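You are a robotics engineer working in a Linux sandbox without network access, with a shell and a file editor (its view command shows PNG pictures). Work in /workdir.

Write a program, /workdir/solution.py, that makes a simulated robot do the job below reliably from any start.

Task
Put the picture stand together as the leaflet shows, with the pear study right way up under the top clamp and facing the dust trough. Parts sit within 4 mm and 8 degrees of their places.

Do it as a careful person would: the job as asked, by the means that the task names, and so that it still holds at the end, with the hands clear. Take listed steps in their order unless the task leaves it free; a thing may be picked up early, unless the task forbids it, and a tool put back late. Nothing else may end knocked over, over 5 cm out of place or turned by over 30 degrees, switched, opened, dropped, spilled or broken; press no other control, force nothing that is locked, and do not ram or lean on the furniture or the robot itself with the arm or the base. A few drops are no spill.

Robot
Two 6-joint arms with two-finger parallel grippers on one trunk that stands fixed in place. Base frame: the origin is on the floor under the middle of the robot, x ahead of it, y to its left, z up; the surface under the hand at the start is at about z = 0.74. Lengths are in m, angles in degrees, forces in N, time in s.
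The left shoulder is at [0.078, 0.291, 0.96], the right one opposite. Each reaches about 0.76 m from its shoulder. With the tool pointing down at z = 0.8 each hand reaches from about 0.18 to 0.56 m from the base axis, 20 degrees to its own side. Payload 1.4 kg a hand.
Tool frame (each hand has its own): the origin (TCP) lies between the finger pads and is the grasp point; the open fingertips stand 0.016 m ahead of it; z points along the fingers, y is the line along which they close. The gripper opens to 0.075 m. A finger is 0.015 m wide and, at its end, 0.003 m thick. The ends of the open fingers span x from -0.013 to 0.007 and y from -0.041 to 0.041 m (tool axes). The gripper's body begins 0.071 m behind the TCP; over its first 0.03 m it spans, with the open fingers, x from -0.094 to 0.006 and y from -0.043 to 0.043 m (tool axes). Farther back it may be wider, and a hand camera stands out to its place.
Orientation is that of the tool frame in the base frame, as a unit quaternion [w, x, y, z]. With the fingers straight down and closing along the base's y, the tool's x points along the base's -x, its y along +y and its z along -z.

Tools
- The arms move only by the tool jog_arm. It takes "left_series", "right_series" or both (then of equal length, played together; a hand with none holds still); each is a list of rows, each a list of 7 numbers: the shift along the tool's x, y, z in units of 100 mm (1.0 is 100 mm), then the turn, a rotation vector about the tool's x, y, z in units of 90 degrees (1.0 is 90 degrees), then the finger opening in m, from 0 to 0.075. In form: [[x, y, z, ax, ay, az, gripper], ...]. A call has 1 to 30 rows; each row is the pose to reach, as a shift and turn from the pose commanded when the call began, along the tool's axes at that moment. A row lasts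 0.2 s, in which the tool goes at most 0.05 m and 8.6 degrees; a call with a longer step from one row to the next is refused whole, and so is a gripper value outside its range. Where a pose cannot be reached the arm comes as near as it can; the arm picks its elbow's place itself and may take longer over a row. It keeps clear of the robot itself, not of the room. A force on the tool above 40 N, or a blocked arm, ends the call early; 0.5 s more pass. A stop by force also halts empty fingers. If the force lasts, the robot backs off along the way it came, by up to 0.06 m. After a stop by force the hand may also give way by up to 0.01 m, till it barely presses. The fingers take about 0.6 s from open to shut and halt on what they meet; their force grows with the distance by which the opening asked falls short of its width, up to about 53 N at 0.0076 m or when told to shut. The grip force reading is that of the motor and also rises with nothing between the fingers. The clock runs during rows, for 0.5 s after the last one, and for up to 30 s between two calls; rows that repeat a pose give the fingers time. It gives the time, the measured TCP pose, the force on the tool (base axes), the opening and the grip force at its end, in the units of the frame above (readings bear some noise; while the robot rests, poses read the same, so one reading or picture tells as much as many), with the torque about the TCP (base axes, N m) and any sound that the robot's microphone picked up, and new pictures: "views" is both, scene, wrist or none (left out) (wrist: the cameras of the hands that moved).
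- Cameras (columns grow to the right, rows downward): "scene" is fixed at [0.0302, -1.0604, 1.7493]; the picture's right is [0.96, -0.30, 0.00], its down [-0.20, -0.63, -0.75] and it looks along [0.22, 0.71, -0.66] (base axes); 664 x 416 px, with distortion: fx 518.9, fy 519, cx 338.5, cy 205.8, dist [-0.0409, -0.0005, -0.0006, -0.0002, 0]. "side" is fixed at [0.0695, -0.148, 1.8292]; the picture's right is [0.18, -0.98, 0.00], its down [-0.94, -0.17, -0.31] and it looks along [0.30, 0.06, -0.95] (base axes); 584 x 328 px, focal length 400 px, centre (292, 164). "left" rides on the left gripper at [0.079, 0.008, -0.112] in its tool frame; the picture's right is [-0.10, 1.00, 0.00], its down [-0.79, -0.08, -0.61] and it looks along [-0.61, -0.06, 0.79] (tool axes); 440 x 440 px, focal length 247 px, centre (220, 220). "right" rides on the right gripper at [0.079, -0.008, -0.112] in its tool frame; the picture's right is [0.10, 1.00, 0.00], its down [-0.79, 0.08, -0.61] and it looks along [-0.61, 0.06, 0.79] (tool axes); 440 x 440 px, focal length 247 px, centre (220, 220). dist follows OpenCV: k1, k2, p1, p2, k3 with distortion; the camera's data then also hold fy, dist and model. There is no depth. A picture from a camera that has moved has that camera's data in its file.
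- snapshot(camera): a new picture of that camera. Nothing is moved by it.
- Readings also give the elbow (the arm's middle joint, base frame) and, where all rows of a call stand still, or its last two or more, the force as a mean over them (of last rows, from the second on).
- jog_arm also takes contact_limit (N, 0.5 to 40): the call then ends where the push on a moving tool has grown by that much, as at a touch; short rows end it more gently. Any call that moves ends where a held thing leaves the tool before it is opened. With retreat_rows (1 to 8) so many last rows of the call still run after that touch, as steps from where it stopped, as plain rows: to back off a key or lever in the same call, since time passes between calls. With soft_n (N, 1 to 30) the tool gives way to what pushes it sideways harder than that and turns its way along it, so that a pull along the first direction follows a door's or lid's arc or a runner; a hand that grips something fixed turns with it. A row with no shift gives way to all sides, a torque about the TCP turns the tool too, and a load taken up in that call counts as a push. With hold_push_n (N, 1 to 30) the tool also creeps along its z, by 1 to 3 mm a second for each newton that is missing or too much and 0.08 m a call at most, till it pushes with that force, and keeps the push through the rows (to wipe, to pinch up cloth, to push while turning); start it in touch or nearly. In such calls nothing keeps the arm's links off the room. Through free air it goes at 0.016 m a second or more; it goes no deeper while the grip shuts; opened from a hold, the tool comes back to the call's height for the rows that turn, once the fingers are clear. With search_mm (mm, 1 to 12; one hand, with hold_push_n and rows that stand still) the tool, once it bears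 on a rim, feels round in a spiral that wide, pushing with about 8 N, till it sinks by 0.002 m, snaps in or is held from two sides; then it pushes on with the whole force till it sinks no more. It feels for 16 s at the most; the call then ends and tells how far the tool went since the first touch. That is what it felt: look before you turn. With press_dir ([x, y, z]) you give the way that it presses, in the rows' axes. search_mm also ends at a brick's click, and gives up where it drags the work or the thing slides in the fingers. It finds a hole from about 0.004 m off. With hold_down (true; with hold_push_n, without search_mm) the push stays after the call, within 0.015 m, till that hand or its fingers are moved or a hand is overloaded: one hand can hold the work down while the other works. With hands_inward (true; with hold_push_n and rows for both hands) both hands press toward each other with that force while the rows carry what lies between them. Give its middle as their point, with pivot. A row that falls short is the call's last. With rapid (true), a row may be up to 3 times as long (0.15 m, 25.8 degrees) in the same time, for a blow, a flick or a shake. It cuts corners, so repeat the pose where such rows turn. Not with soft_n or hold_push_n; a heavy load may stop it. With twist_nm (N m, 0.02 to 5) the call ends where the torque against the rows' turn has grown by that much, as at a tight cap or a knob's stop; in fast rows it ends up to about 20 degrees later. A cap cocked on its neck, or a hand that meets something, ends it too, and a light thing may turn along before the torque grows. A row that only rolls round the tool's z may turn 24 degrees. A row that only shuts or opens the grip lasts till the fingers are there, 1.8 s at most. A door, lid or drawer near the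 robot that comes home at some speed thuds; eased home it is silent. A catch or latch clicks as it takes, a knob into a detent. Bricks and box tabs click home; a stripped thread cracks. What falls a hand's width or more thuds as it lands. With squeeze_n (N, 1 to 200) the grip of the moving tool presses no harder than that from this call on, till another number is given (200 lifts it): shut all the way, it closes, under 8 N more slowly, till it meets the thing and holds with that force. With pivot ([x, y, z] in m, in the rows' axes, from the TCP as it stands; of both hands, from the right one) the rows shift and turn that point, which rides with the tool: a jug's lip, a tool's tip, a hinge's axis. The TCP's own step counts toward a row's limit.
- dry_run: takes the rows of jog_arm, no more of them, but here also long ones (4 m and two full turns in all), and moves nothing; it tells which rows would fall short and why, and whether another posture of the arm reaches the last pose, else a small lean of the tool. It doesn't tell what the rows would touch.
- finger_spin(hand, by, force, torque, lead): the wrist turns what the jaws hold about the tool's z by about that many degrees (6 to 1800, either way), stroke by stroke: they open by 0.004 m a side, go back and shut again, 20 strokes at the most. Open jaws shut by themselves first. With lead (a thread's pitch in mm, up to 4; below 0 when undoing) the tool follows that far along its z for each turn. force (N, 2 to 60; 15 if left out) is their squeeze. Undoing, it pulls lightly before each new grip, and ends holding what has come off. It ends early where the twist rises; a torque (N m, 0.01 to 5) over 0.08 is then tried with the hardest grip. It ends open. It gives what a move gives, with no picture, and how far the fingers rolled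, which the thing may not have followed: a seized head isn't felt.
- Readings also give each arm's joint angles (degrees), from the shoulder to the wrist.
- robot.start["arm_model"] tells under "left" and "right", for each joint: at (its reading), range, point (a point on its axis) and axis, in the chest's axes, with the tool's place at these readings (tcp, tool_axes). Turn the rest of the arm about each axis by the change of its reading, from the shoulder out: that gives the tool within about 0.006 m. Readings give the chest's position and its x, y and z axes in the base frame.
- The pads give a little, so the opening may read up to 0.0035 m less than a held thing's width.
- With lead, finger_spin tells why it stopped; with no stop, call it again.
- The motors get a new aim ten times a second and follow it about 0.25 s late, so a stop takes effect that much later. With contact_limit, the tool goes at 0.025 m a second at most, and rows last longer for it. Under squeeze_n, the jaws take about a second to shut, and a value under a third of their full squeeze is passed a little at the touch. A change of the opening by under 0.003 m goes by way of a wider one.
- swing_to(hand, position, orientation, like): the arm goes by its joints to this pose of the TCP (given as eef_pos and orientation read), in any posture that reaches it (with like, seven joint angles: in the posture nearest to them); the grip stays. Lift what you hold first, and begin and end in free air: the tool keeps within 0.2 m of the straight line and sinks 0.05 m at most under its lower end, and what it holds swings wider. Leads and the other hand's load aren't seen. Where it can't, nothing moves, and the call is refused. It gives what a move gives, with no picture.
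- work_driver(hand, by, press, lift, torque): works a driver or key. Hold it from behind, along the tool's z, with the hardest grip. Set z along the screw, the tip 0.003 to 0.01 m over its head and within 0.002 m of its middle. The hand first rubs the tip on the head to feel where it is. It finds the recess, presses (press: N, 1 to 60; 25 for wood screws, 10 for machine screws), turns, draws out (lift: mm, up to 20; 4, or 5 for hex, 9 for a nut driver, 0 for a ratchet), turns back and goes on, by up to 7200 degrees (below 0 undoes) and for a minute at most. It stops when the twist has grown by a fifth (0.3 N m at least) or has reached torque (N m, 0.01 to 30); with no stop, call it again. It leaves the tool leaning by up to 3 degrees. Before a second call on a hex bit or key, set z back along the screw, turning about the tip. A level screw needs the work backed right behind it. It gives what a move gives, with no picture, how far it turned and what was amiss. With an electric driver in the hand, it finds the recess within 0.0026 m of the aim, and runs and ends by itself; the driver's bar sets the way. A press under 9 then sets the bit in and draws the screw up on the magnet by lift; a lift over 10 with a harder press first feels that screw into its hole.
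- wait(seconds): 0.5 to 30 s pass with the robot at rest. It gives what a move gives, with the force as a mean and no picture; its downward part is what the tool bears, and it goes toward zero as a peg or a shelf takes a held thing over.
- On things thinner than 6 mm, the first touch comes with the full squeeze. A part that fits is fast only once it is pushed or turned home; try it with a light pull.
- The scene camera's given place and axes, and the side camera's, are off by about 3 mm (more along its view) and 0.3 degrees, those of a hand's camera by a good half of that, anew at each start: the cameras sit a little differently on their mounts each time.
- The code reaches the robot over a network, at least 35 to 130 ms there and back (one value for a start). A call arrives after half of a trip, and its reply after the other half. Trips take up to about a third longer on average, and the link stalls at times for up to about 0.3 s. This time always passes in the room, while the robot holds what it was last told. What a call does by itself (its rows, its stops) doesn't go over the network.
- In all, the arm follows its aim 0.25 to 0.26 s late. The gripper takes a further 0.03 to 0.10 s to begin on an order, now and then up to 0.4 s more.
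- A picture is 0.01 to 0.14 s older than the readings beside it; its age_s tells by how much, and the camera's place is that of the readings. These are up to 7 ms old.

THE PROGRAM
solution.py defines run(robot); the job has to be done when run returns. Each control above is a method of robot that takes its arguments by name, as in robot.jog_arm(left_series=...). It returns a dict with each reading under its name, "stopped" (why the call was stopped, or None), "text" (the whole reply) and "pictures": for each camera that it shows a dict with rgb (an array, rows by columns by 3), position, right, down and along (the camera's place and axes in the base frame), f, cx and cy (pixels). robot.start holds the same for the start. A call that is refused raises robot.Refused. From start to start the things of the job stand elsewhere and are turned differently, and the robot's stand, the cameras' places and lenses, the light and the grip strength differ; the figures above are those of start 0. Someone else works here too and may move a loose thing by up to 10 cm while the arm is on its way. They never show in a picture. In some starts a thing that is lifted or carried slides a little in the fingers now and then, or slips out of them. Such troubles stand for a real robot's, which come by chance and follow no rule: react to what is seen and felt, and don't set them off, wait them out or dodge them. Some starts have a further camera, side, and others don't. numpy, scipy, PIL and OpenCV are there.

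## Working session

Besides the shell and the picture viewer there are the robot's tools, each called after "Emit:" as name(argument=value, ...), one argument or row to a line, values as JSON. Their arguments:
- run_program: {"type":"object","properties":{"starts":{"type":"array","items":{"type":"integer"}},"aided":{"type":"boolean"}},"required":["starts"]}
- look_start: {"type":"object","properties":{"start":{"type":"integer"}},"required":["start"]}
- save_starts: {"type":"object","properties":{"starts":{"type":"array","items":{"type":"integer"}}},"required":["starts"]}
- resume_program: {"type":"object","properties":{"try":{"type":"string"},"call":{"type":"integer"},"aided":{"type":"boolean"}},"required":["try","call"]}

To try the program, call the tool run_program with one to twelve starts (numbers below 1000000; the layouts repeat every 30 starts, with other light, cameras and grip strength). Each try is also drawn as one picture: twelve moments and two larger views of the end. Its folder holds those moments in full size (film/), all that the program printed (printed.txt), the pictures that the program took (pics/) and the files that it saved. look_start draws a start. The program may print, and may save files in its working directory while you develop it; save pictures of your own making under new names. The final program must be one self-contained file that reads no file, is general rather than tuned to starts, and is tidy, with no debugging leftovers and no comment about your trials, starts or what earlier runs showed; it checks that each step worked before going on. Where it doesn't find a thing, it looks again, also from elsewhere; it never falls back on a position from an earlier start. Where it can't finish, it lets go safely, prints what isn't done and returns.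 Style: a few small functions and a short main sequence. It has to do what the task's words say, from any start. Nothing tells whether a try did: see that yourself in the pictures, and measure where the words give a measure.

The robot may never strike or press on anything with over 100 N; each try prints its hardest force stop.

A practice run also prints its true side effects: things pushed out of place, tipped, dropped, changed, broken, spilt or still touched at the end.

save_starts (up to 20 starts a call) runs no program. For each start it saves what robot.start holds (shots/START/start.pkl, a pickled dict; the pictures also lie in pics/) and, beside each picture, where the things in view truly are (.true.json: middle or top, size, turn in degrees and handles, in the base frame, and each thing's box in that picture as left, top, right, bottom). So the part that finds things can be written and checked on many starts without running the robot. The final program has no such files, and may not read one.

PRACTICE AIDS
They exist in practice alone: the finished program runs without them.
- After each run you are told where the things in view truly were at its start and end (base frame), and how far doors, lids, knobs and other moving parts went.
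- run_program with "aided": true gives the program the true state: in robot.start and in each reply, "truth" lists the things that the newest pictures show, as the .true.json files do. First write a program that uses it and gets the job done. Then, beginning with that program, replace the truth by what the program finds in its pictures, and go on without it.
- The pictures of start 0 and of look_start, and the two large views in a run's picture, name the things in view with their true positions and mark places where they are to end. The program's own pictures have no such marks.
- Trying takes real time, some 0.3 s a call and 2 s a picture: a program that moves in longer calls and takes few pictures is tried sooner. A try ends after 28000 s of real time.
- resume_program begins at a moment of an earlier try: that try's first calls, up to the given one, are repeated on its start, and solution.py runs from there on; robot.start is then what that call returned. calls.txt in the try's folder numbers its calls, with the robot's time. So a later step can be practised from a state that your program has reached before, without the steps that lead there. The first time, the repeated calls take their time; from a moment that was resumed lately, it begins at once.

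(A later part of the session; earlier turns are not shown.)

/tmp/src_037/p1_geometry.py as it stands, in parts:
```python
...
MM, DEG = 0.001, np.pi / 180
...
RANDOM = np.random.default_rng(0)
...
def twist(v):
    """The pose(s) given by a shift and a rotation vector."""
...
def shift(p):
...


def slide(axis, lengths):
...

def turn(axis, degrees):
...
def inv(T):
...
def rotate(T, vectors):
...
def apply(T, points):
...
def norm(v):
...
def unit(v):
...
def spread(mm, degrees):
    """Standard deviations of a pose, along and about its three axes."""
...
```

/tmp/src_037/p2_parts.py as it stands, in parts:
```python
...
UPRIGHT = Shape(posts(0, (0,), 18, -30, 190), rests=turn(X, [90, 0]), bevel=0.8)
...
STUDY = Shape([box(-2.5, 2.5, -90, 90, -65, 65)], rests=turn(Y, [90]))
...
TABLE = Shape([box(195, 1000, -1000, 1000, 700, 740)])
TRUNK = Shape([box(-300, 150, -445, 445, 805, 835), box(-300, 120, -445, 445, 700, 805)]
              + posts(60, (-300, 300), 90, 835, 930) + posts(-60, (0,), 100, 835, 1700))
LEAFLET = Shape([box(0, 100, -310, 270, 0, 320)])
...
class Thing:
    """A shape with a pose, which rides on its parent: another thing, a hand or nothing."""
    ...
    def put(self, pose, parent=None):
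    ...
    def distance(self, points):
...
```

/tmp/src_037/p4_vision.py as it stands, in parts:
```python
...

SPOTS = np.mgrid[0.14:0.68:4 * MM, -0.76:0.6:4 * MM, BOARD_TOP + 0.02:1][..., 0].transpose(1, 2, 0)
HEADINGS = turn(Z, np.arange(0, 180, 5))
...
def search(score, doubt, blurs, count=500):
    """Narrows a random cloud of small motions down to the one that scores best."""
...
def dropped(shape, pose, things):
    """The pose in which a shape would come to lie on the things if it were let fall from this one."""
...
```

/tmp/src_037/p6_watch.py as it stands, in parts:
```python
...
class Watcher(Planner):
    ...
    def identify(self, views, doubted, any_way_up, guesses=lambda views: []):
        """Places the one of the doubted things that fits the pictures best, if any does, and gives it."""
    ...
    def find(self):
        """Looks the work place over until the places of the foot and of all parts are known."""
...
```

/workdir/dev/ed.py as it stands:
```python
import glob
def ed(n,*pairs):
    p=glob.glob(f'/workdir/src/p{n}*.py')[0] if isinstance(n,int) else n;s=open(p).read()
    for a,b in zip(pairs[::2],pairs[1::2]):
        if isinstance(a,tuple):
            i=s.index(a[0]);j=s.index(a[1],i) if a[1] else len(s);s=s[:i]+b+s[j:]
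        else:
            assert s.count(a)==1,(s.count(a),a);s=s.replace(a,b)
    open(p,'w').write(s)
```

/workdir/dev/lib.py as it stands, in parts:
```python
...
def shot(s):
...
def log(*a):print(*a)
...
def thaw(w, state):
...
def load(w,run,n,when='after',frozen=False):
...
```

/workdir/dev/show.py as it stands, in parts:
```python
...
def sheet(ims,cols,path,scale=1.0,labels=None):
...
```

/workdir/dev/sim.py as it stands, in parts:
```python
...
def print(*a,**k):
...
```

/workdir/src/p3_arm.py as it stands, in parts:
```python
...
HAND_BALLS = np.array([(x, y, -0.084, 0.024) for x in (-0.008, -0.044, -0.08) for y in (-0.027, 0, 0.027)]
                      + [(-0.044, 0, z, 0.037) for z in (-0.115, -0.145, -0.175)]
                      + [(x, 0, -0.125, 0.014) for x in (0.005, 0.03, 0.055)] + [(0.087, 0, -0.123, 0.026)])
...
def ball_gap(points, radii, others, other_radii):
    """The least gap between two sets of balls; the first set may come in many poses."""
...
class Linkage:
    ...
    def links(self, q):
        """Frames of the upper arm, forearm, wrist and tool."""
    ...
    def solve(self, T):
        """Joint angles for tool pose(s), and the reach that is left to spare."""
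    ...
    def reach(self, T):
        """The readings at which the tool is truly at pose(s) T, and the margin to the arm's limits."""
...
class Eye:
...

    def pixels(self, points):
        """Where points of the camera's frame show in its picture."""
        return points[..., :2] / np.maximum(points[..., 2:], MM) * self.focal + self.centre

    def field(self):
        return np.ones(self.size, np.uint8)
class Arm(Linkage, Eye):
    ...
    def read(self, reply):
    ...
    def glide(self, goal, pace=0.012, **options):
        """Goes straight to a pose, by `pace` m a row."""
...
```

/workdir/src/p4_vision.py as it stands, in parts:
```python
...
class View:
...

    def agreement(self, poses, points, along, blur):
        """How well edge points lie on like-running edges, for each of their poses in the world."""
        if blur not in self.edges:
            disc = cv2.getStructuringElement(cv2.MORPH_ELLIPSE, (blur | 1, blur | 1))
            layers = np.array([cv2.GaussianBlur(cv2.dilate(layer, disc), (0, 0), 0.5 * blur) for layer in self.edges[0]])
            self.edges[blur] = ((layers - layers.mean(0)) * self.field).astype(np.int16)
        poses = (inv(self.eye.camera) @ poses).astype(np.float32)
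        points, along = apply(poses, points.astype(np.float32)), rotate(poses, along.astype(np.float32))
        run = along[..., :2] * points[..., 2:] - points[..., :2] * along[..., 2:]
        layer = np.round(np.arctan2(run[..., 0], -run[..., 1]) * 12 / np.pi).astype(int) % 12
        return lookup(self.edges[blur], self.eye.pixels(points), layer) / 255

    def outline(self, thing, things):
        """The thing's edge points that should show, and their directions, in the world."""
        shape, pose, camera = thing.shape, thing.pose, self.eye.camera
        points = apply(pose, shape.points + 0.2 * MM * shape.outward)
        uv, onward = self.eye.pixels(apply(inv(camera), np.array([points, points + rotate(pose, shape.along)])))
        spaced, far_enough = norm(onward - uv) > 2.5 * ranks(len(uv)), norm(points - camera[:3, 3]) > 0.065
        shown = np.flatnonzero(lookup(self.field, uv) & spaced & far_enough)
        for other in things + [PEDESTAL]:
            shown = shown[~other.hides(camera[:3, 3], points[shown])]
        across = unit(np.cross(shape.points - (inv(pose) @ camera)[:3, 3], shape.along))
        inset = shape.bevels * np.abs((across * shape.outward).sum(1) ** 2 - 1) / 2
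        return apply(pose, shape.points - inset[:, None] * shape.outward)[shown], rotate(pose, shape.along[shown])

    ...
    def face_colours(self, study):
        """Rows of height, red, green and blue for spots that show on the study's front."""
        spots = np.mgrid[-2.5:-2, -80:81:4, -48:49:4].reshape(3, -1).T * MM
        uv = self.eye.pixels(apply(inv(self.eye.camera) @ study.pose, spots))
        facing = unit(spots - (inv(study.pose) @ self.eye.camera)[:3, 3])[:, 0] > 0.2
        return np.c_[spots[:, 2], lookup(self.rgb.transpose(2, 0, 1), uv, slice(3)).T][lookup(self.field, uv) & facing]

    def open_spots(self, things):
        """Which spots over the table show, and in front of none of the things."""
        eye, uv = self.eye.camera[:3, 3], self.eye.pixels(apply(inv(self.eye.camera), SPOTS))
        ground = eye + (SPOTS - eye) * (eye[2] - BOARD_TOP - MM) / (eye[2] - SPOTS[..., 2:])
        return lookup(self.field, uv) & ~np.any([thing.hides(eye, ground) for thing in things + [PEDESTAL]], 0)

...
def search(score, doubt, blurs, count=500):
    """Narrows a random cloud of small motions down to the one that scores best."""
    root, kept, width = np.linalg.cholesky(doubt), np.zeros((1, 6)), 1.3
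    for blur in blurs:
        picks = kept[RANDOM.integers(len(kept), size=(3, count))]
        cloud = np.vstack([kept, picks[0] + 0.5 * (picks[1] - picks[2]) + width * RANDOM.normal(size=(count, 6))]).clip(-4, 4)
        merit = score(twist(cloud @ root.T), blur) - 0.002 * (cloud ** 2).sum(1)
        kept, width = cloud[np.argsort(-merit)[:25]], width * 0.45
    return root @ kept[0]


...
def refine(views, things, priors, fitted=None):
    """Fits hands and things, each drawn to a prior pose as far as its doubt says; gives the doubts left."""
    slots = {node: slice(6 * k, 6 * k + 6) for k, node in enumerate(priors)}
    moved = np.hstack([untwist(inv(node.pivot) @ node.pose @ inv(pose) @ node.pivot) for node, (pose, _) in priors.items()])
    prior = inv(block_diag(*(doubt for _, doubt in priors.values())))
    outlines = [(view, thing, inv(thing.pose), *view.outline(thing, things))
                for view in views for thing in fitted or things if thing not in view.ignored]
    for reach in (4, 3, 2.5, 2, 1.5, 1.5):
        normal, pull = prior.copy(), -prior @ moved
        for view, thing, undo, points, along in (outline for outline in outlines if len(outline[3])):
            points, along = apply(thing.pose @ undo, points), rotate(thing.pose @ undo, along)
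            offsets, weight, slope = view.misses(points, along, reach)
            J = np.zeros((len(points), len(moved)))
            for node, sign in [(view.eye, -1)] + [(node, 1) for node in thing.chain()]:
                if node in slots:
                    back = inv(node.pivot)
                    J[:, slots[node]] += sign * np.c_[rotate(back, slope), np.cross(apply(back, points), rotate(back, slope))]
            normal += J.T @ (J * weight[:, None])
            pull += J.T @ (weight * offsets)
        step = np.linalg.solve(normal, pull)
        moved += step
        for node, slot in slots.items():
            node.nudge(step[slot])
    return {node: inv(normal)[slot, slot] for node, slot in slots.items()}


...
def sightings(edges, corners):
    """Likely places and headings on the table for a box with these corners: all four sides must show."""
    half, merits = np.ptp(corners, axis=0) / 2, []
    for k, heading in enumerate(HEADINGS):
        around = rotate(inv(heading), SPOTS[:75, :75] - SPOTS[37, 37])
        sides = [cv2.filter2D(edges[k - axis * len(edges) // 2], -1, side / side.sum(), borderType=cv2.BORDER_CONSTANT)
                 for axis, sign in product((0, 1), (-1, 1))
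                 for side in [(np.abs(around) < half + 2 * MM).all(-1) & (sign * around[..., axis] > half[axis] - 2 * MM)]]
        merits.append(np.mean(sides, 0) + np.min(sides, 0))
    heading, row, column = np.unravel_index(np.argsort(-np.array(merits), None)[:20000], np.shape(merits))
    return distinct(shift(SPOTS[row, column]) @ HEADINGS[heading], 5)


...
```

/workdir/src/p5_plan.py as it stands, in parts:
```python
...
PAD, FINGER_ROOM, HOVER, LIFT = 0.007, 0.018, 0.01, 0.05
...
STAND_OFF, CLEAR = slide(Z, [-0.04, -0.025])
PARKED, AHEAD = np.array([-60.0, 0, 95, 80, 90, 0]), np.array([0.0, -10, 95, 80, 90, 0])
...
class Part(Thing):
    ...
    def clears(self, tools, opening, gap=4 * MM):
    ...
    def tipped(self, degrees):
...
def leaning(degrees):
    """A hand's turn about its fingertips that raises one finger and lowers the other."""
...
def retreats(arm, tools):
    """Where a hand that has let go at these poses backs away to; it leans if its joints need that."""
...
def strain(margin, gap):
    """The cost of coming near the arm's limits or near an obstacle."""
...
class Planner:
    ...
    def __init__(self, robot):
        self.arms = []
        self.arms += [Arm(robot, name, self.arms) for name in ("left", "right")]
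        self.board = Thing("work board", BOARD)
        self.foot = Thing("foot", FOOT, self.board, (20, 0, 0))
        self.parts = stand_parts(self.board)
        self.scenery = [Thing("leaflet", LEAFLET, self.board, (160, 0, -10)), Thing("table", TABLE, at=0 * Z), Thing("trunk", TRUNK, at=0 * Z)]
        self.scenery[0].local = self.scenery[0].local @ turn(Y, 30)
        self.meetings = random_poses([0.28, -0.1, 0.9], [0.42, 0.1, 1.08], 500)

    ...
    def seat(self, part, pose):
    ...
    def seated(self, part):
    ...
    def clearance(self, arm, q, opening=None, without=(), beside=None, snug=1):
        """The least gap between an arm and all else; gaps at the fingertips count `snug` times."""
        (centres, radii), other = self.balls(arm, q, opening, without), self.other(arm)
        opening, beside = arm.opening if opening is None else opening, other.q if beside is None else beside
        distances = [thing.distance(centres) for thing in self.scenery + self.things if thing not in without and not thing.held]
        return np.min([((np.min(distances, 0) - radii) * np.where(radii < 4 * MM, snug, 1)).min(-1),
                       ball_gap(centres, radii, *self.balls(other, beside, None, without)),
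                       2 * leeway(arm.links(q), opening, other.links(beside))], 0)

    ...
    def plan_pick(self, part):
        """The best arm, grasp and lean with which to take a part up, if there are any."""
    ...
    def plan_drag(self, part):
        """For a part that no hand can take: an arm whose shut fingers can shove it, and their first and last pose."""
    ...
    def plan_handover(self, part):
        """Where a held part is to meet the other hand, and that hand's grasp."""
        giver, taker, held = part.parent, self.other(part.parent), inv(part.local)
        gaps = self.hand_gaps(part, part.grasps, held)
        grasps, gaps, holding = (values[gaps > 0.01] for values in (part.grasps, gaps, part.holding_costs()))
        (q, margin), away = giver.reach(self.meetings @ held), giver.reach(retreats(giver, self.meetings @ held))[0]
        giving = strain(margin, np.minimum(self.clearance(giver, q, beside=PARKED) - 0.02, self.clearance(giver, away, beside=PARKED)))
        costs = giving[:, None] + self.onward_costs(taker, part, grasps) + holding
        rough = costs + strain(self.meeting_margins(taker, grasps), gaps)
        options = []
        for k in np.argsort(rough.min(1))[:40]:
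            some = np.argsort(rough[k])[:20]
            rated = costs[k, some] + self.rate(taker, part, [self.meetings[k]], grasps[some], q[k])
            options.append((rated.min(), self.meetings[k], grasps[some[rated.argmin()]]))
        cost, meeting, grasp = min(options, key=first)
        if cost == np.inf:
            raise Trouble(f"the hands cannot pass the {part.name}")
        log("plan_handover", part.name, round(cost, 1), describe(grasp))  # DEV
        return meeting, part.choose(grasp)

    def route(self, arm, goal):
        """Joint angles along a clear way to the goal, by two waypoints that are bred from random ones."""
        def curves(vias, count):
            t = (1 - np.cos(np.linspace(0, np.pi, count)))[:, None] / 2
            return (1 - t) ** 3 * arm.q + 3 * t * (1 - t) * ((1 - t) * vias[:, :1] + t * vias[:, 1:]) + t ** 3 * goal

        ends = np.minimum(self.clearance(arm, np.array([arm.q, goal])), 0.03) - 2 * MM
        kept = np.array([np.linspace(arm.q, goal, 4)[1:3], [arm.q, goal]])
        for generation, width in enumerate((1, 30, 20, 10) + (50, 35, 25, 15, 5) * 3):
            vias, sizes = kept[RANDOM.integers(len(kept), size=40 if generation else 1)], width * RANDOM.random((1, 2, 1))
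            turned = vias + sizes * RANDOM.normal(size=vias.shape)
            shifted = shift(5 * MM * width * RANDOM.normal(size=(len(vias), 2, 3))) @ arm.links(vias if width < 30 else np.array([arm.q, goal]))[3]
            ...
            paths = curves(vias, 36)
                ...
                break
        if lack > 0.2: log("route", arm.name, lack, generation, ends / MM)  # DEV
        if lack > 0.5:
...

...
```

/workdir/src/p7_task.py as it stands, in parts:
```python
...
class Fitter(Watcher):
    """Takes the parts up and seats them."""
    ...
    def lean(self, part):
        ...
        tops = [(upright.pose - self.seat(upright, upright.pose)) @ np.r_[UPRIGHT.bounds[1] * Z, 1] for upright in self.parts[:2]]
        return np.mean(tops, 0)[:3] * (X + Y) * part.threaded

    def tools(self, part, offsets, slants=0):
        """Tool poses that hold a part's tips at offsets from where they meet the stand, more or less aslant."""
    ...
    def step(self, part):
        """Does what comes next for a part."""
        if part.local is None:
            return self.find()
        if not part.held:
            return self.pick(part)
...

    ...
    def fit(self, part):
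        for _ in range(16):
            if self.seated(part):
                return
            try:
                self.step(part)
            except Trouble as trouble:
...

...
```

View /workdir/runs/038_start110/film.png

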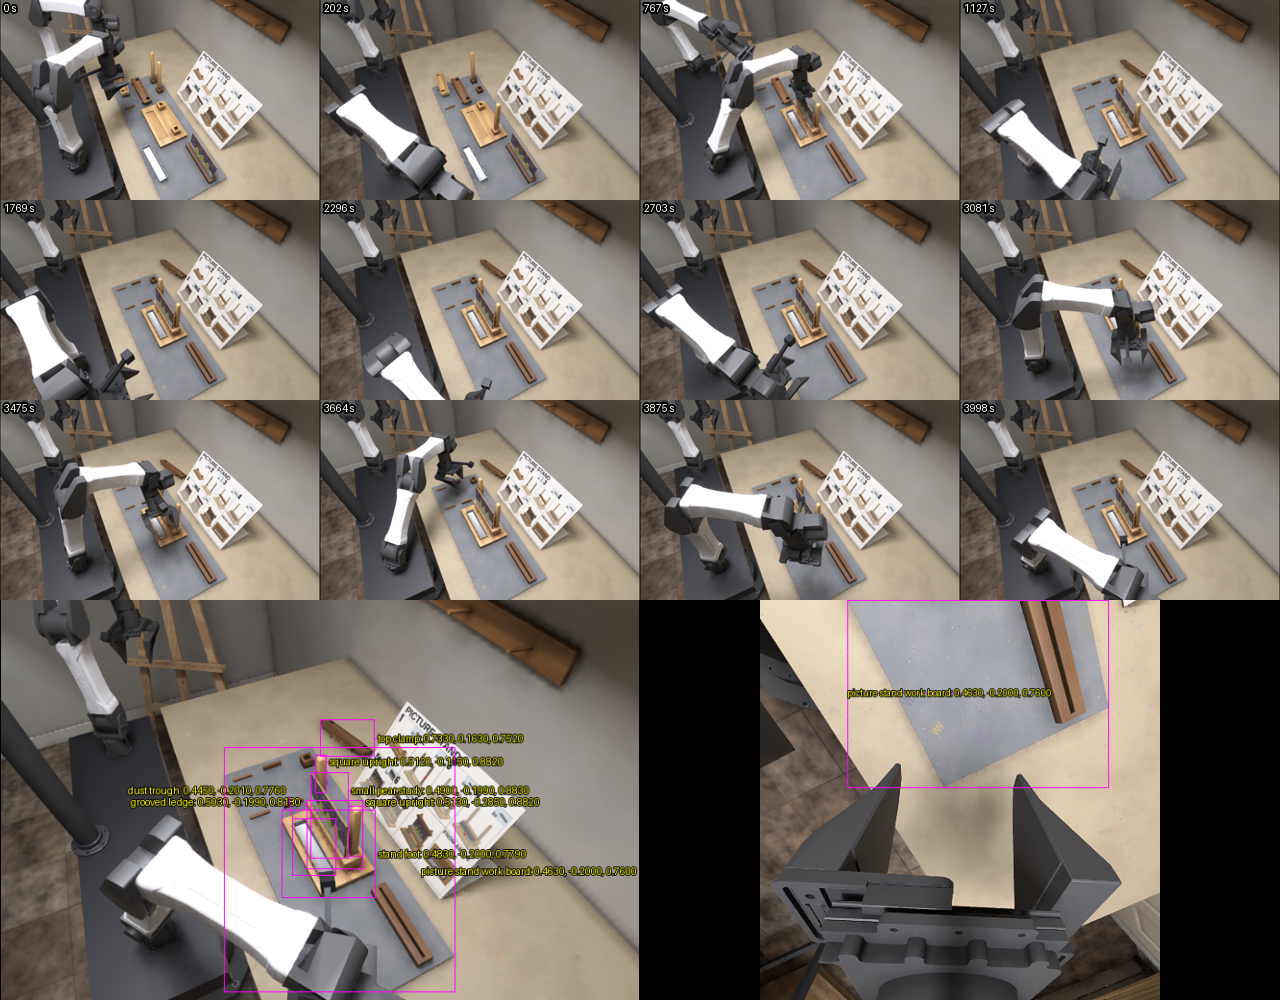

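```bash
cd /workdir && cat > dev/t80.py <<'E'
exec(open('/workdir/dev/lib.py').read())
import re
for f in sorted(glob.glob('/workdir/runs/0*/log.txt')):
    run=f[:-8];L=open(f).read().splitlines()
    if any('FORCED' in l for l in L) or int(run.split('/')[-1][:3])<18:continue
    part=''
    for i,l in enumerate(L):
        if '=====' in l:part=l.split('=========')[1].split('state')[0].strip()
        if 'STOPPED' in l and 'left the tool' in l:
            c=int(l.split()[0][1:]);s=int(run.split('start')[1])%30
            try:
                W=Fitter(shot(s));thaw(W,pickle.load(open(f'{run}/state{c}.pkl','rb'))[1]);p=[p for p in W.parts if p.name==part][0];at=(apply(p.pose,p.shape.bounds).mean(0)*1000).round()
            except Exception as e:at='?'
            idn=[re.search(r'\] \[(.*?)\]$',m)[1].split()[:3] for m in L[i:] if 'identify '+part in m][:1]
            print(run[14:],part,c,re.search(r'row \d+',l) and re.search(r'row \d+',l)[0],at,idn,'prev:',[m for m in L[:i] if not re.search('orient|match|look|presence',m)][-1].split('] ')[1][:20])
E
./py dev/t80.py | cut -c1-170; grep -E "identify" runs/038_start110/log.txt | head -6 | cut -c1-120
```

```text
018_start21 ledge 137 row 7 [ 249. -133.  805.] [['266.4', '-132.6', '760.8']] prev: closed 0.0495 [ 0.9 
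018_start21 ledge 192 row 14 [274. -92. 868.] [['265.1', '-109.1', '763.4']] prev: plan_handover ledge 
022_start36 top clamp 639 row 8 [468. 118. 819.] [['465.9', '122.3', '767.5']] prev: closed 0.0493 [-0.9 
022_start53 ledge 270 row 15 [376.  50. 865.] [['376.4', '113.4', '766.1']] prev: plan_handover ledge 
024_start46 pear study 396 row 16 [ 304.  -79. 1001.] [] prev: placing cost 3.2137
026_start47 top clamp 921 row 8 [370.  35. 821.] [] prev: closed 0.0499 [-0.9 
029_start70 ledge 294 row 11 [ 329. -211. 1031.] [['351.0', '-94.0', '775.6']] prev: placing cost 3.833
037_start112 ledge 294 row 9 [192.  84. 810.] [['195.8', '81.9', '752.3']] prev: closed 0.0513 [-1.1 
037_start116 top clamp 789 row 9 [552. 179. 903.] [['447.4', '193.1', '762.7']] prev: placing cost 2.932
037_start119 ledge 226 row 8 [320. 121. 817.] [['321.3', '118.0', '767.2']] prev: closed 0.0497 [-0.6 
038_start110 top clamp 658 row 13 [ 524.   10. 1044.] [['650.3', '138.6', '810.3']] prev: placing cost 4.2167
[34 55s] identify dust trough [('', 313, 0.68), 188] [ 346.8 -387.6  760.6   -0.5    0.7    3.8]
[34 55s] identify ledge [('', 221, 0.76), 154] [374.3 161.3 764.5   6.8  11.4 172.6]
[34 55s] identify top clamp [('', 161, 0.84), 94] [456.0  50.3 769.9  -0.2   1.4   0.3]
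[710 944s] identify top clamp [('', 12, 0.47), 4] [650.3 138.6 810.3 -19.2  38.2 -23.5]
[742 1020s] identify top clamp [('', -14, 0.38), -4] [ 485.2 -176.0  813.7   46.8    1.3 -172.6]
[772 1070s] identify top clamp [('', -5, 0.28), -1] [ 465.1 -242.8  830.8   -9.3   61.6    6.0]
```

```bash
cd /workdir && ./py dev/t63.py study 038 | sed -E 's/ to .* sw/ sw/' | cut -c4-200; ./py dev/t63.py trough 038 | sed -E 's/ to .* ri/ ri/' | cut -c4-200; grep -c "seated 0" runs/038*/log.txt | tr '\n' ' '
```

```text
110 542 sw x-2,-3 y6 z3,-4 ri x-3,-5 y2 z-9,-9 se x0,-1 y1 z-8,-10
110 568 sw x-2,-2 y4 z2,-6 ri x-1,-3 y1 z-8,-9 se x0,0 y1 z-7,-9
110 590 sw x-2,-2 y3 z2,-6 ri x-2,-3 y0 z-8,-9 se x0,-1 y1 z-7,-8
111 440 sw x-4,-4 y5 z5,-2 ri x-2,-4 y2 z-8,-8 se x0,-1 y0 z-7,-8
111 470 sw x-3,-3 y3 z2,-5 ri x-4,-4 y2 z-10,-9 se x0,-1 y1 z-9,-9
111 498 sw x-3,-2 y4 z6,-2 ri x-3,-4 y2 z-8,-7 se x0,-1 y1 z-6,-7
113 528 sw x-4,-4 y5 z0,-7 ri x-4,-4 y2 z-9,-9 se x0,-1 y2 z-8,-8
113 548 sw x-3,-3 y3 z4,-4 ri x-3,-4 y0 z-8,-9 se x0,-1 y1 z-7,-8
113 566 sw x-3,-3 y3 z6,-2 ri x-3,-4 y0 z-7,-8 se x1,0 y1 z-6,-7
115 537 sw x-4,-4 y7 z0,-8 ri x-4,-5 y3 z-10,-9 se x-1,-2 y2 z-9,-7
115 563 sw x-3,-3 y4 z1,-7 ri x-3,-5 y3 z-9,-9 se x0,-2 y2 z-8,-7
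115 593 sw x-3,-4 y4 z0,-8 ri x-2,-4 y1 z-10,-10 se x0,-2 y2 z-9,-8
117 483 sw x-2,-3 y6 z0,-7 ri x-2,-3 y2 z-8,-9 se x-1,-1 y3 z-9,-9
117 505 sw x-2,-2 y4 z1,-8 ri x0,-1 y1 z-7,-9 se x-1,-2 y4 z-8,-8
117 531 sw x-2,-2 y5 z0,-8 ri x-2,-2 y2 z-9,-9 se x0,-1 y2 z-8,-8
118 454 sw x-2,-3 y5 z2,-6 ri x0,-2 y2 z-9,-9 se x0,0 y3 z-11,-9
118 478 sw x-3,-3 y5 z4,-2 ri x-1,-2 y4 z-10,-9 se x0,0 y4 z-11,-9
118 508 sw x-1,-2 y3 z2,-6 ri x0,-1 y0 z-8,-9 se x0,0 y2 z-10,-9
119 509 sw x-3,-3 y6 z0,-7 ri x-2,-3 y3 z-10,-9 se x0,-1 y2 z-8,-8
119 539 sw x-2,-2 y4 z4,-4 ri x-1,-2 y1 z-8,-9 se x0,-1 y2 z-7,-8
119 559 sw x-2,-1 y6 z3,-4 ri x-2,-3 y2 z-9,-9 se x0,-1 y2 z-8,-8
61 468 sw x-2,-3 y6 z0,-7 ri x-2,-3 y2 z-9,-9 se x0,0 y2 z-9,-9
61 492 sw x-2,-3 y4 z3,-4 ri x-2,-3 y1 z-8,-9 se x0,-1 y1 z-7,-9
61 518 sw x0,0 y4 z5,-3 ri x-1,-2 y1 z-7,-8 se x0,-1 y1 z-7,-9
110 434 ri x4,4 y-3 z-1,0 se x5,4 y-1 z0,1
110 464 ri x1,0 y-2 z-5,-6 se x1,0 y-1 z-5,-5
111 338 ri x-1,-2 y1 z-7,-8 se x0,-1 y1 z-7,-7
111 358 ri x-1,-2 y1 z-7,-8 se x0,-1 y1 z-7,-6
113 420 ri x0,-1 y3 z-8,-6 se x-2,0 y2 z-6,-5
113 448 ri x-1,-2 y2 z-5,-6 se x-1,-1 y2 z-4,-5
115 413 ri x0,-2 y-2 z-7,-7 se x0,-1 y-1 z-5,-6
115 443 ri x1,1 y-2 z-7,-7 se x1,0 y0 z-5,-4
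117 359 ri x-1,-4 y5 z-4,-4 se x0,-1 y2 z-6,-4
117 389 ri x-2,-4 y5 z-4,-3 se x0,-1 y2 z-5,-4
118 352 ri x0,-2 y2 z-6,-7 se x0,0 y0 z-7,-6
118 374 ri x1,-1 y2 z-6,-7 se x1,0 y1 z-7,-6
119 391 ri x4,3 y-1 z0,-1 se x4,4 y0 z1,2
119 421 ri x0,0 y-2 z-6,-6 se x1,0 y0 z-5,-5
61 350 ri x-1,-1 y-2 z-7,-6 se x0,0 y-1 z-6,-7
61 376 ri x0,-2 y-3 z-6,-5 se x0,0 y-1 z-6,-6
runs/038_start110/log.txt:0 runs/038_start111/log.txt:1 runs/038_start113/log.txt:0 runs/038_start115/log.txt:0 runs/038_start117/log.txt:0 runs/038_start118/log.txt:0 runs/038_start119/log.txt:0 runs/038_start61/log.txt:0 
```

```bash
cd /workdir && grep -l "identify(" dev/t*.py; sed -n 20,60p dev/lib.py | cut -c1-220; sed -n '391,460p' runs/038_start110/log.txt | grep -E "look|ident|presence" | cut -c1-110 | head -24
```

```text
dev/t55.py
    nodes = {n.name: n for n in w.arms + [w.scene, w.board, w.foot] + w.parts}
    for name, (d, parent) in state.items():
        if isinstance(nodes[name], Thing): nodes[name].local, nodes[name].parent, nodes[name].grasp = d["local"], nodes.get(parent), d.get("grasp")
        else: nodes[name].__dict__.update(deepcopy(d))
    return nodes
def keep(*a):pass
def load(w,run,n,when='after',frozen=False):
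    d=pickle.load(open(f'/workdir/runs/{run}/look{n:03d}.pkl','rb'));nodes=thaw(w,d[when])
    vs=[View(nodes[e],w.arms,dict(rgb=cv2.imdecode(p,1))) for e,p in d['pics']]
    if frozen:
        for v in vs:v.eye=copy(v.eye)
    return vs,nodes.get(d['subject'])
[688 909s] look 51 ['left'] None
[692 914s] look 52 ['left'] None
[702 929s] look 53 ['right'] None
[708 943s] look 54 ['right'] None
[710 944s] look 55 ['scene'] None
[710 944s] identify top clamp [('', 12, 0.47), 4] [650.3 138.6 810.3 -19.2  38.2 -23.5]
[722 991s] look 56 ['left'] None
[726 998s] look 57 ['left'] None
[736 1015s] look 58 ['right'] None
[740 1019s] look 59 ['right'] None
[742 1020s] look 60 ['scene'] None
[742 1020s] presence [('foot', 0.62)]
[742 1020s] identify top clamp [('', -14, 0.38), -4] [ 485.2 -176.0  813.7   46.8    1.3 -172.6]
[742 1020s] look 61 ['left', 'left', 'right', 'right', 'scene'] None
[750 1039s] look 62 ['left'] None
[752 1040s] look 63 ['left'] None
[766 1064s] look 64 ['right'] None
[770 1069s] look 65 ['right'] None
[772 1070s] look 66 ['scene'] None
[772 1070s] identify top clamp [('', -5, 0.28), -1] [ 465.1 -242.8  830.8   -9.3   61.6    6.0]
[782 1108s] look 67 ['left'] None
[786 1113s] look 68 ['left'] None
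[796 1127s] look 69 ['right'] None
[800 1131s] look 70 ['right'] None
```

```bash
cd /workdir && sed -i 's/np.mgrid\[0.14:0.68:4/np.mgrid[0.14:0.82:4/' src/p4_vision.py && cat > dev/t81.py <<'E'
exec(open('/workdir/dev/lib.py').read())
W=Fitter(shot(20));p=W.parts[5]
for ns in (range(51,56),range(56,61),range(62,67)):
    V=sum([load(W,'038_start110',n,frozen=True)[0] for n in ns],[])
    if ns[0]==51:sheet([v.rgb.astype(np.uint8)[:416,:440] if v.eye.name!='scene' else v.rgb.astype(np.uint8)[:,224:] for v in V],5,'pics/a.png',.6)
    t=time.time();print(W.identify(V,[p],True) is not None,time.time()-t)
E
./py dev/t81.py
```

```text
identify top clamp [('', 150, 0.72), 99] [724.42 155.22 752.15  -2.56  23.36  15.74]
True 15.87470817565918
identify top clamp [('', 16, 0.62), 8] [177.46 457.82 764.56  -0.1   91.87   0.47]
False 11.054735898971558
identify top clamp [('', 150, 0.69), 102] [725.23 154.98 751.81  -3.1   23.48  15.15]
True 14.760846376419067
```

View /workdir/pics/a.png

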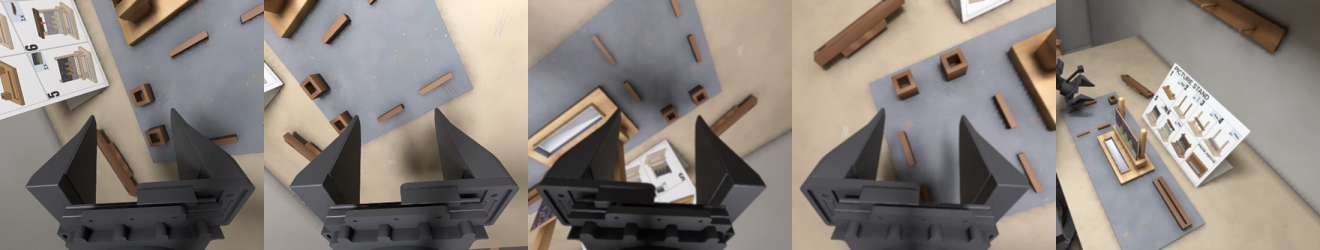

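```bash
cd /workdir && cat > dev/t82.py <<'E'
exec(open('/workdir/dev/lib.py').read())
W=Fitter(shot(20));p=W.parts[5];load(W,'038_start110',60)
P=twist(np.array([725,155,752,-3,23.4,15.4])*spread(1,1));p.put(P,W.board)
t=time.time();print(W.plan_pick(p),time.time()-t)
others=[t for t in W.things if t is not p]
def log(*a):pass
for x in (.725,.68,.64):
    print(x,[int(bool(p.put(dropped(p.shape,shift(np.array([x,.25,.75]))@turn(Z,a)@turn(Y,23),others),W.board) or W.plan_pick(p))) for a in range(0,180,15)])
def log(*a):
    if a[0]=='drag':print(*a[1:2],*a[3:])
try:print(W.plan_drag(p)[0].name)
except Trouble as e:print(e)
print(time.time()-t)
E
./py dev/t82.py | cut -c1-150
```

```text
approach 17.5 left pad[-20, 70, 7] z[0.87, -0.5, 0.0] x[0.5, 0.87, -0.0] lean 0
(<__main__.Arm object at 0x7f264591b770>, array([[ 0.5 ,  0.  ,  0.87, -0.03],
       [ 0.87,  0.  , -0.5 ,  0.07],
       [-0.  ,  1.  ,  0.  ,  0.01],
       [ 0.  ,  0.  ,  0.  ,  1.  ]]), 0) 0.5775876045227051
0.725 [1, 1, 1, 1, 1, 1, 1, 1, 1, 0, 0, 0]
0.68 [1, 1, 1, 1, 1, 1, 1, 1, 1, 1, 1, 0]
0.64 [1, 1, 1, 1, 1, 1, 1, 1, 1, 1, 1, 1]
left -18.2 [45.  0.  0.] [-20.4  -17.15  -2.1   -0.64  -4.86  14.46] False
left -18.2 [31.82 31.82  0.  ] [ -5.92 -34.99  -2.02  -1.95  20.57   6.58] True
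left
19.77997899055481
```

```bash
cd /workdir && grep -B6 -A12 "seated 0" runs/038_start111/log.txt | grep -vE "orient|match|look " | cut -c1-150; grep -h "seated 1" runs/038*/log.txt | awk '{print $5}' | sort | head -4 | tr '\n' ' '; ./build.py final; awk 'length>120' solution.py | wc -l;  awk 'length>130' solution.py | wc -l; python3 -m pyflakes solution.py 2>&1 | head
```

```text
[509 710s] seen [ 0.1  0.8 -6.5 -1.1  0.8 -7.2] [-0.2 -0.1  0.4]
[511 712s] down [ 2.3  0.0 -7.1  1.5 -0.0 -7.4] wanted -8
[528 737s] seated 0 0.76 [ 3.2  0.9 -0.0  0.3  3.3  0.2] foot [20.0  0.4 -1.7 -0.3 -0.0 -0.1]
[528 737s] ========= pear study state 528 real 1144
[528 737s] approach 5.8 right pad[0, 0, 43] z[-0.0, 0.26, -0.97] x[0.0, -0.97, -0.26] lean 0
[547 776s] presence pear study 0.62
[557 783s] grasp error [-0.2 -0.9 -1.5  0.5  0.0 -0.2]
[559 784s] closed 0.0043 [-0.1 -0.2 -1.7  0.4  0.1 -0.2]
[561 785s] ========= pear study state 561 real 1192
[561 785s] placing cost 3.0791
[563 787s] down [ 0.6  0.6 -8.5  0.6  0.6 -8.6] wanted -8
0.75 0.75 0.75 0.75 1637 lines
24
5
python3.13: No module named pyflakes
```

```bash
cd /workdir && cat > dev/lint.py <<'E'
import ast,re,collections
s=open('/workdir/solution.py').read();t=ast.parse(s)
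loads=collections.Counter(n.id for n in ast.walk(t) if isinstance(n,ast.Name) and isinstance(n.ctx,ast.Load))+collections.Counter(n.attr for n in ast.walk(t) if isinstance(n,ast.Attribute) and isinstance(n.ctx,ast.Load))
for n in ast.walk(t):
    if isinstance(n,(ast.FunctionDef,ast.ClassDef)) and not loads[n.name] and n.name not in('run','__init__'):print('unused def',n.name)
    if isinstance(n,ast.alias) and not loads[n.asname or n.name]:print('unused import',n.name)
    if isinstance(n,ast.Attribute) and isinstance(n.ctx,ast.Store) and not loads[n.attr]:print('unused attr',n.attr)
    if isinstance(n,ast.Name) and isinstance(n.ctx,ast.Store) and not loads[n.id] and n.id!='_':print('unused name',n.id)
    if isinstance(n,ast.FunctionDef):
        L={m.id for m in ast.walk(n) if isinstance(m,ast.Name) and isinstance(m.ctx,ast.Load)}
        for m in ast.walk(n):
            k=m.id if isinstance(m,ast.Name) and isinstance(m.ctx,ast.Store) else m.arg if isinstance(m,ast.arg) else None
            if k and k not in L and k not in('_','self'):print('unused local',n.name,k)
        if n.end_lineno-n.lineno>=22:print('long',n.name,n.end_lineno-n.lineno+1)
for i,l in enumerate(s.splitlines()):
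    if len(l)>120:print(l)
E
python3 dev/lint.py
```

```text
long refine 24
long send 23
long route 27
long look 23
        hulls = [[(x, side * (self.opening / 2 + y), z) for z, back, thick in pair for x in (0.008, back) for y in (0, thick)]
            layers = np.array([cv2.GaussianBlur(cv2.dilate(layer, disc), (0, 0), 0.5 * blur) for layer in self.edges[0]])
            ends = self.eye.pixels(apply(inv(self.eye.camera), np.stack([points - 0.7 * along, points + 0.7 * along], 1)))
        cloud = np.vstack([kept, picks[0] + 0.5 * (picks[1] - picks[2]) + width * RANDOM.normal(size=(count, 6))]).clip(-4, 4)
        return np.mean([view.agreement(pivot @ moves @ inv(pivot), *edges, blur).mean(-1) for view, *edges in outlines], 0)
    moved = np.hstack([untwist(inv(node.pivot) @ node.pose @ inv(pose) @ node.pivot) for node, (pose, _) in priors.items()])
                    J[:, slots[node]] += sign * np.c_[rotate(back, slope), np.cross(apply(back, points), rotate(back, slope))]
    rows = np.vstack([np.c_[view.misses(points, along, 2.5)[1], unit(along)] for view, points, along in outlines if len(points)]
                 for side in [(np.abs(around) < half + 2 * MM).all(-1) & (sign * around[..., axis] > half[axis] - 2 * MM)]]
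             [("x", [0], along, (-7, 2, 7), 0), ("x", [0], along, (-11, 11), 4), ("z", (-20, 20), along, [0], 0)], slides=77),
             [("x", [0], along, (2, 7, 12), 0), ("x", [0], along, (-1, 15), 4), ("z", (-20, 20), (-100, -70, 70, 100), [7], 0)])]
        self.scenery = [Thing("leaflet", LEAFLET, self.board, (160, 0, -10)), Thing("table", TABLE, at=0 * Z), Thing("trunk", TRUNK, at=0 * Z)]
        return norm(off.mean(0)) < 4 * MM and np.ptp(off[:, 2]) < 3.5 * MM and angle < (2.3 if part.shape is STUDY else 7.5)
                grid = np.array(list(product(*(np.linspace(a, b, int((b - a) / 0.026) + 2) for a, b in part.shape.bounds.T))))
        distances = [thing.distance(centres) for thing in self.scenery + self.things if thing not in without and not thing.held]
        q, margin = arm.reach(np.array([retreats(arm, tools[0]) if leaving else tools[0] @ STAND_OFF, tools[0], *tools]))
                hopeful[hopeful] = part.clears(part.grasps[hopeful] @ leaning(lean), part.width(part.grasps[hopeful]) + FINGER_ROOM, 0)
            helps = part.pose[2, 3] < start[2, 3] + 3 * MM and part.pose[0, 3] > min(start[0, 3], 0.26) and self.plan_pick(part)
        giving = strain(margin, np.minimum(self.clearance(giver, q, beside=PARKED) - 0.02, self.clearance(giver, away, beside=PARKED)))
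            vias, sizes = kept[RANDOM.integers(len(kept), size=40 if generation else 1)], width * RANDOM.random((1, 2, 1))
            shifted = shift(5 * MM * width * RANDOM.normal(size=(len(vias), 2, 3))) @ arm.links(vias if width < 30 else np.array([arm.q, goal]))[3]
        tops = [(upright.pose - self.seat(upright, upright.pose)) @ np.r_[UPRIGHT.bounds[1] * Z, 1] for upright in self.parts[:2]]
            arm.glide(self.tools(part, height * Z), 4 * MM, push=-Z * (height == -part.depth), at=apply(part.local, part.tips).mean(0))
        for guess in [*slide(Z, np.arange(0, part.depth + 4 * MM, 4 * MM)) @ seat, *seat @ part.tipped([0, -3.5, 3.5, -7])]:
```

```bash
cd /workdir && cp -r src /tmp/src_038 && cat > /tmp/e.py <<'E'
import sys;sys.path.insert(0,'/workdir/dev')
from ed import ed
ed(3,'''        hulls = [[(x, side * (self.opening / 2 + y), z) for z, back, thick in pair for x in (0.008, back) for y in (0, thick)]
                 for pair in sections for side in (-1, 1)]
''','''        hulls = [[(x, side * (self.opening / 2 + y), z)
                  for z, back, thick in pair for x in (0.008, back) for y in (0, thick)]
                 for pair in sections for side in (-1, 1)]
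''')
ed(4,'''            layers = np.array([cv2.GaussianBlur(cv2.dilate(layer, disc), (0, 0), 0.5 * blur) for layer in self.edges[0]])
''','''            layers = np.array([cv2.GaussianBlur(cv2.dilate(layer, disc), (0, 0), blur / 2) for layer in self.edges[0]])
''',
'''            ends = self.eye.pixels(apply(inv(self.eye.camera), np.stack([points - 0.7 * along, points + 0.7 * along], 1)))
''','''            ends = self.pixels(np.stack([points - 0.7 * along, points + 0.7 * along], 1))
''',
"self.eye.pixels(apply(inv(camera), np.array([points, points + rotate(pose, shape.along)])))","self.pixels(np.array([points, points + rotate(pose, shape.along)]))",
"self.eye.pixels(apply(inv(self.eye.camera) @ study.pose, spots))","self.pixels(apply(study.pose, spots))",
"self.eye.pixels(apply(inv(self.eye.camera), SPOTS))","self.pixels(SPOTS)",
'''    def agreement(self''','''    def pixels(self, points):
        """Where points of the world show in the picture."""
        return self.eye.pixels(apply(inv(self.eye.camera), points))

    def agreement(self''',
('        picks = kept[RANDOM','        merit = score'),'''        a, b, c = kept[RANDOM.integers(len(kept), size=(3, count))]
        cloud = np.vstack([kept, a + 0.5 * (b - c) + width * RANDOM.normal(size=(count, 6))]).clip(-4, 4)
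''',
'''        return np.mean([view.agreement(pivot @ moves @ inv(pivot), *edges, blur).mean(-1) for view, *edges in outlines], 0)
''','''        moves = pivot @ moves @ inv(pivot)
        return np.mean([view.agreement(moves, *edges, blur).mean(-1) for view, *edges in outlines], 0)
''',
'''@ node.pivot) for node, (pose, _) in priors.items()])''','''@ node.pivot)
                       for node, (pose, _) in priors.items()])''',
'''                    back = inv(node.pivot)
                    J[:, slots[node]] += sign * np.c_[rotate(back, slope), np.cross(apply(back, points), rotate(back, slope))]
''','''                    lever, way = apply(inv(node.pivot), points), rotate(inv(node.pivot), slope)
                    J[:, slots[node]] += sign * np.c_[way, np.cross(lever, way)]
''',
'''unit(along)] for view, points, along in outlines if len(points)]
                     + [np.zeros((15, 4))])''','''unit(along)]
                      for view, points, along in outlines if len(points)] + [np.zeros((15, 4))])''',
('        around = rotate(inv(heading)','        merits.append'),'''        around, sides = rotate(inv(heading), SPOTS[:75, :75] - SPOTS[37, 37]), []
        for axis, sign in product((0, 1), (-1, 1)):
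            side = (np.abs(around) < half + 2 * MM).all(-1) & (sign * around[..., axis] > half[axis] - 2 * MM)
            sides.append(cv2.filter2D(edges[k - axis * len(edges) // 2], -1, side / side.sum(),
                                      borderType=cv2.BORDER_CONSTANT))
''')
ed(5,'''("z", (-20, 20), along, [0], 0)], slides=77),''','''("z", (-20, 20), along, [0], 0)],
             slides=77),''',
'''(-1, 15), 4), ("z",''','''(-1, 15), 4),
              ("z",''',
('        self.scenery = [','        self.meetings'),'''        leaflet = Thing("leaflet", LEAFLET, self.board, (160, 0, -10))
        leaflet.local = leaflet.local @ turn(Y, 30)
        self.scenery = [leaflet, Thing("table", TABLE, at=0 * Z), Thing("trunk", TRUNK, at=0 * Z)]
''',
'''        return norm(off.mean(0)) < 4 * MM and np.ptp(off[:, 2]) < 3.5 * MM and angle < (2.3 if part.shape is STUDY else 7.5)
''','''        level, upright = np.ptp(off[:, 2]) < 3.5 * MM, angle < (2.3 if part.shape is STUDY else 7.5)
        return norm(off.mean(0)) < 4 * MM and level and upright
''',
'''                grid = np.array(list(product(*(np.linspace(a, b, int((b - a) / 0.026) + 2) for a, b in part.shape.bounds.T))))
''','''                marks = (np.linspace(a, b, int((b - a) / 0.026) + 2) for a, b in part.shape.bounds.T)
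                grid = np.array(list(product(*marks)))
''',
('        distances = [thing.distance(centres)','                       ball_gap(centres, radii, *self'),'''        obstacles = [thing for thing in self.scenery + self.things if thing not in without and not thing.held]
        gaps = np.min([thing.distance(centres) for thing in obstacles], 0) - radii
        return np.min([(gaps * np.where(radii < 4 * MM, snug, 1)).min(-1),
''',
'''        q, margin = arm.reach(np.array([retreats(arm, tools[0]) if leaving else tools[0] @ STAND_OFF, tools[0], *tools]))
''','''        away = retreats(arm, tools[0]) if leaving else tools[0] @ STAND_OFF
        q, margin = arm.reach(np.array([away, tools[0], *tools]))
''',
'''                hopeful[hopeful] = part.clears(part.grasps[hopeful] @ leaning(lean), part.width(part.grasps[hopeful]) + FINGER_ROOM, 0)
''','''                grasps = part.grasps[hopeful]
                hopeful[hopeful] = part.clears(grasps @ leaning(lean), part.width(grasps) + FINGER_ROOM, 0)
''',
'''            helps = part.pose[2, 3] < start[2, 3] + 3 * MM and part.pose[0, 3] > min(start[0, 3], 0.26) and self.plan_pick(part)
''','''            x, _, z = part.pose[:3, 3]
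            helps = z < start[2, 3] + 3 * MM and x > min(start[0, 3], 0.26) and self.plan_pick(part)
''',
('        (q, margin), away = giver.reach','        costs = giving'),'''        q, margin = giver.reach(self.meetings @ held)
        away = giver.reach(retreats(giver, self.meetings @ held))[0]
        room, room_away = self.clearance(giver, np.array([q, away]), beside=PARKED)
        giving = strain(margin, np.minimum(room - 0.02, room_away))
''',
('        ends = np.minimum(self.clearance(arm, np.array([arm.q, goal]))','        if lack > 0.2: log'),'''        ends = np.array([arm.q, goal])
        kept = np.array([np.linspace(arm.q, goal, 4)[1:3], ends])
        for generation, width in enumerate((1, 30, 20, 10) + (50, 35, 25, 15, 5) * 3):
            vias = kept[RANDOM.integers(len(kept), size=40 if generation else 1)]
            turned = vias + width * RANDOM.random((1, 2, 1)) * RANDOM.normal(size=vias.shape)
            shifts = shift(5 * MM * width * RANDOM.normal(size=(len(vias), 2, 3)))
            vias = np.vstack([kept, turned, arm.solve(shifts @ arm.links(vias if width < 30 else ends)[3])[0]])
            vias = np.clip(vias, arm.limits[0] + [0, 0, 24, 2, 14, 2], arm.limits[1] - [0, 0, 10, 2, 14, 2])
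            costs, lacks = self.path_costs(arm, curves(vias, 36))
            kept, lack = vias[np.argsort(costs)[:5]], lacks[costs.argmin()]
            if lack <= 0.02 * generation:
                break
''',
", generation, ends / MM)  # DEV",", generation)  # DEV",
'''    def route(self''','''    def path_costs(self, arm, paths):
        """For paths with the same ends: their costs, and the share of the wanted room that they lack at worst."""
        steps = norm(np.diff(apply(arm.links(paths)[3], HAND_BALLS[[6, -1], :3]), axis=1)).max(-1)
        gone, gaps = np.c_[np.zeros(len(paths)), steps.cumsum(1)], self.clearance(arm, paths)
        from_start, from_end = gaps[0, 0] + 0.12 * gone, gaps[0, -1] + 0.12 * (gone[:, -1:] - gone)
        wanted = np.minimum(np.minimum(from_start, from_end), 0.03) - 2 * MM
        missing = np.maximum(wanted - gaps, 0)
        lacks = (missing / (np.maximum(wanted, 0) + 4 * MM)).max(1)
        return 5 * lacks + gone[:, -1] + 10 * missing.mean(1), lacks

    def route(self''')
ed(7,('        tops = [(upright.pose','        return np.mean(tops'),'''        top = np.r_[UPRIGHT.bounds[1] * Z, 1]
        tops = [(upright.pose - self.seat(upright, upright.pose)) @ top for upright in self.parts[:2]]
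''',
'''            arm.glide(self.tools(part, height * Z), 4 * MM, push=-Z * (height == -part.depth), at=apply(part.local, part.tips).mean(0))
''','''            arm.glide(self.tools(part, height * Z), 4 * MM,
                      push=-Z * (height == -part.depth), at=apply(part.local, part.tips).mean(0))
''',
'''        for guess in [*slide(Z, np.arange(0, part.depth + 4 * MM, 4 * MM)) @ seat, *seat @ part.tipped([0, -3.5, 3.5, -7])]:
''','''        stuck = slide(Z, np.arange(0, part.depth + 4 * MM, 4 * MM)) @ seat
        for guess in [*stuck, *seat @ part.tipped([0, -3.5, 3.5, -7])]:
''',
'''        if part.local is None:
            return self.find()
        if not part.held:''','''        if not part.held:''',
'''        for _ in range(16):
            if self.seated(part):
''','''        for _ in range(16):
            if part.local is None:
                self.find()
            if self.seated(part):
''')
E
python3 /tmp/e.py && ./build.py final && python3 dev/lint.py && P=25 ./py dev/sim.py 5 3 && ./py dev/t81.py && ./build.py resume 038_start110 658
```

```text
1664 lines
long refine 25
long send 23
long look 23
3 24s | P9.3r H6.0 C4.4 | P9.5l H5.9 C4.1
identify top clamp [('', 150, 0.72), 99] [724.42 155.22 752.15  -2.56  23.36  15.74]
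True 19.399879455566406
identify top clamp [('', 16, 0.62), 8] [177.46 457.82 764.56  -0.1   91.87   0.47]
False 14.326630592346191
identify top clamp [('', 150, 0.69), 102] [725.23 154.98 751.81  -3.1   23.48  15.15]
True 18.549407243728638
resume at call 658
1830 lines
```

Emit:
resume_program(
  try="038_start110",
  call=658,
  aided=true,
)

```text
start 110: the program ran to its end; ended at 1272 s after 287 calls; force stops 0; side effects: none; picture: runs/039_start110/film.png
truly, at the start (base frame, m): square upright middle [0.568, 0.11, 0.864], turned -90.0 degrees; square upright middle [0.568, 0.02, 0.864], turned -90.0 degrees; grooved ledge middle [0.382, 0.171, 0.765], turned 83.0 degrees; small pear study middle [0.543, -0.465, 0.819], turned -90.0 degrees; top clamp middle [0.463, 0.06, 0.768], turned -90.0 degrees; dust trough middle [0.352, -0.378, 0.761], turned -87.0 degrees; stand foot middle [0.483, -0.2, 0.779], turned -90.0 degrees; picture stand work board middle [0.463, -0.2, 0.76], turned -90.0 degrees
truly, at the end (base frame, m): square upright middle [0.512, -0.113, 0.882], turned -90.0 degrees; square upright middle [0.512, -0.283, 0.882], turned -90.0 degrees; grooved ledge middle [0.503, -0.199, 0.818], turned -90.0 degrees; small pear study middle [0.489, -0.199, 0.883], turned -90.0 degrees; top clamp middle [0.502, -0.197, 0.949], turned -90.0 degrees; dust trough middle [0.445, -0.201, 0.776], turned 90.0 degrees
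Looking again: the top clamp has left the fingers.
```

```bash
cd /workdir && F=1 dev/q runs/039_start110; ./build.py final && grep -c "log(\|DEV" solution.py; cp solution.py /tmp/final_A.py; cp -r src /tmp/src_A
```

```text
## 110 [662 T clamp has left fingers;[714 id clamp 104, 0.66), 66] [725 155 751 -2 23 15];[750 approach 17 left pad[-20, 70, 7] lean 0;[781 closed 0.0153 [-0 0 0 0 -0 0];[792 plan_handover clamp 8 pad[0, 0, 2];[819 closed 0.0495 [-0 0 0 -0 -0 0];[833 plan_handover clamp 5 pad[0, 95, 7];[866 closed 0.0494 [-0 0 0 0 0 0];[932 seated 1 0.75 [-0 0 -0 0 4 0];
1664 lines
0
```

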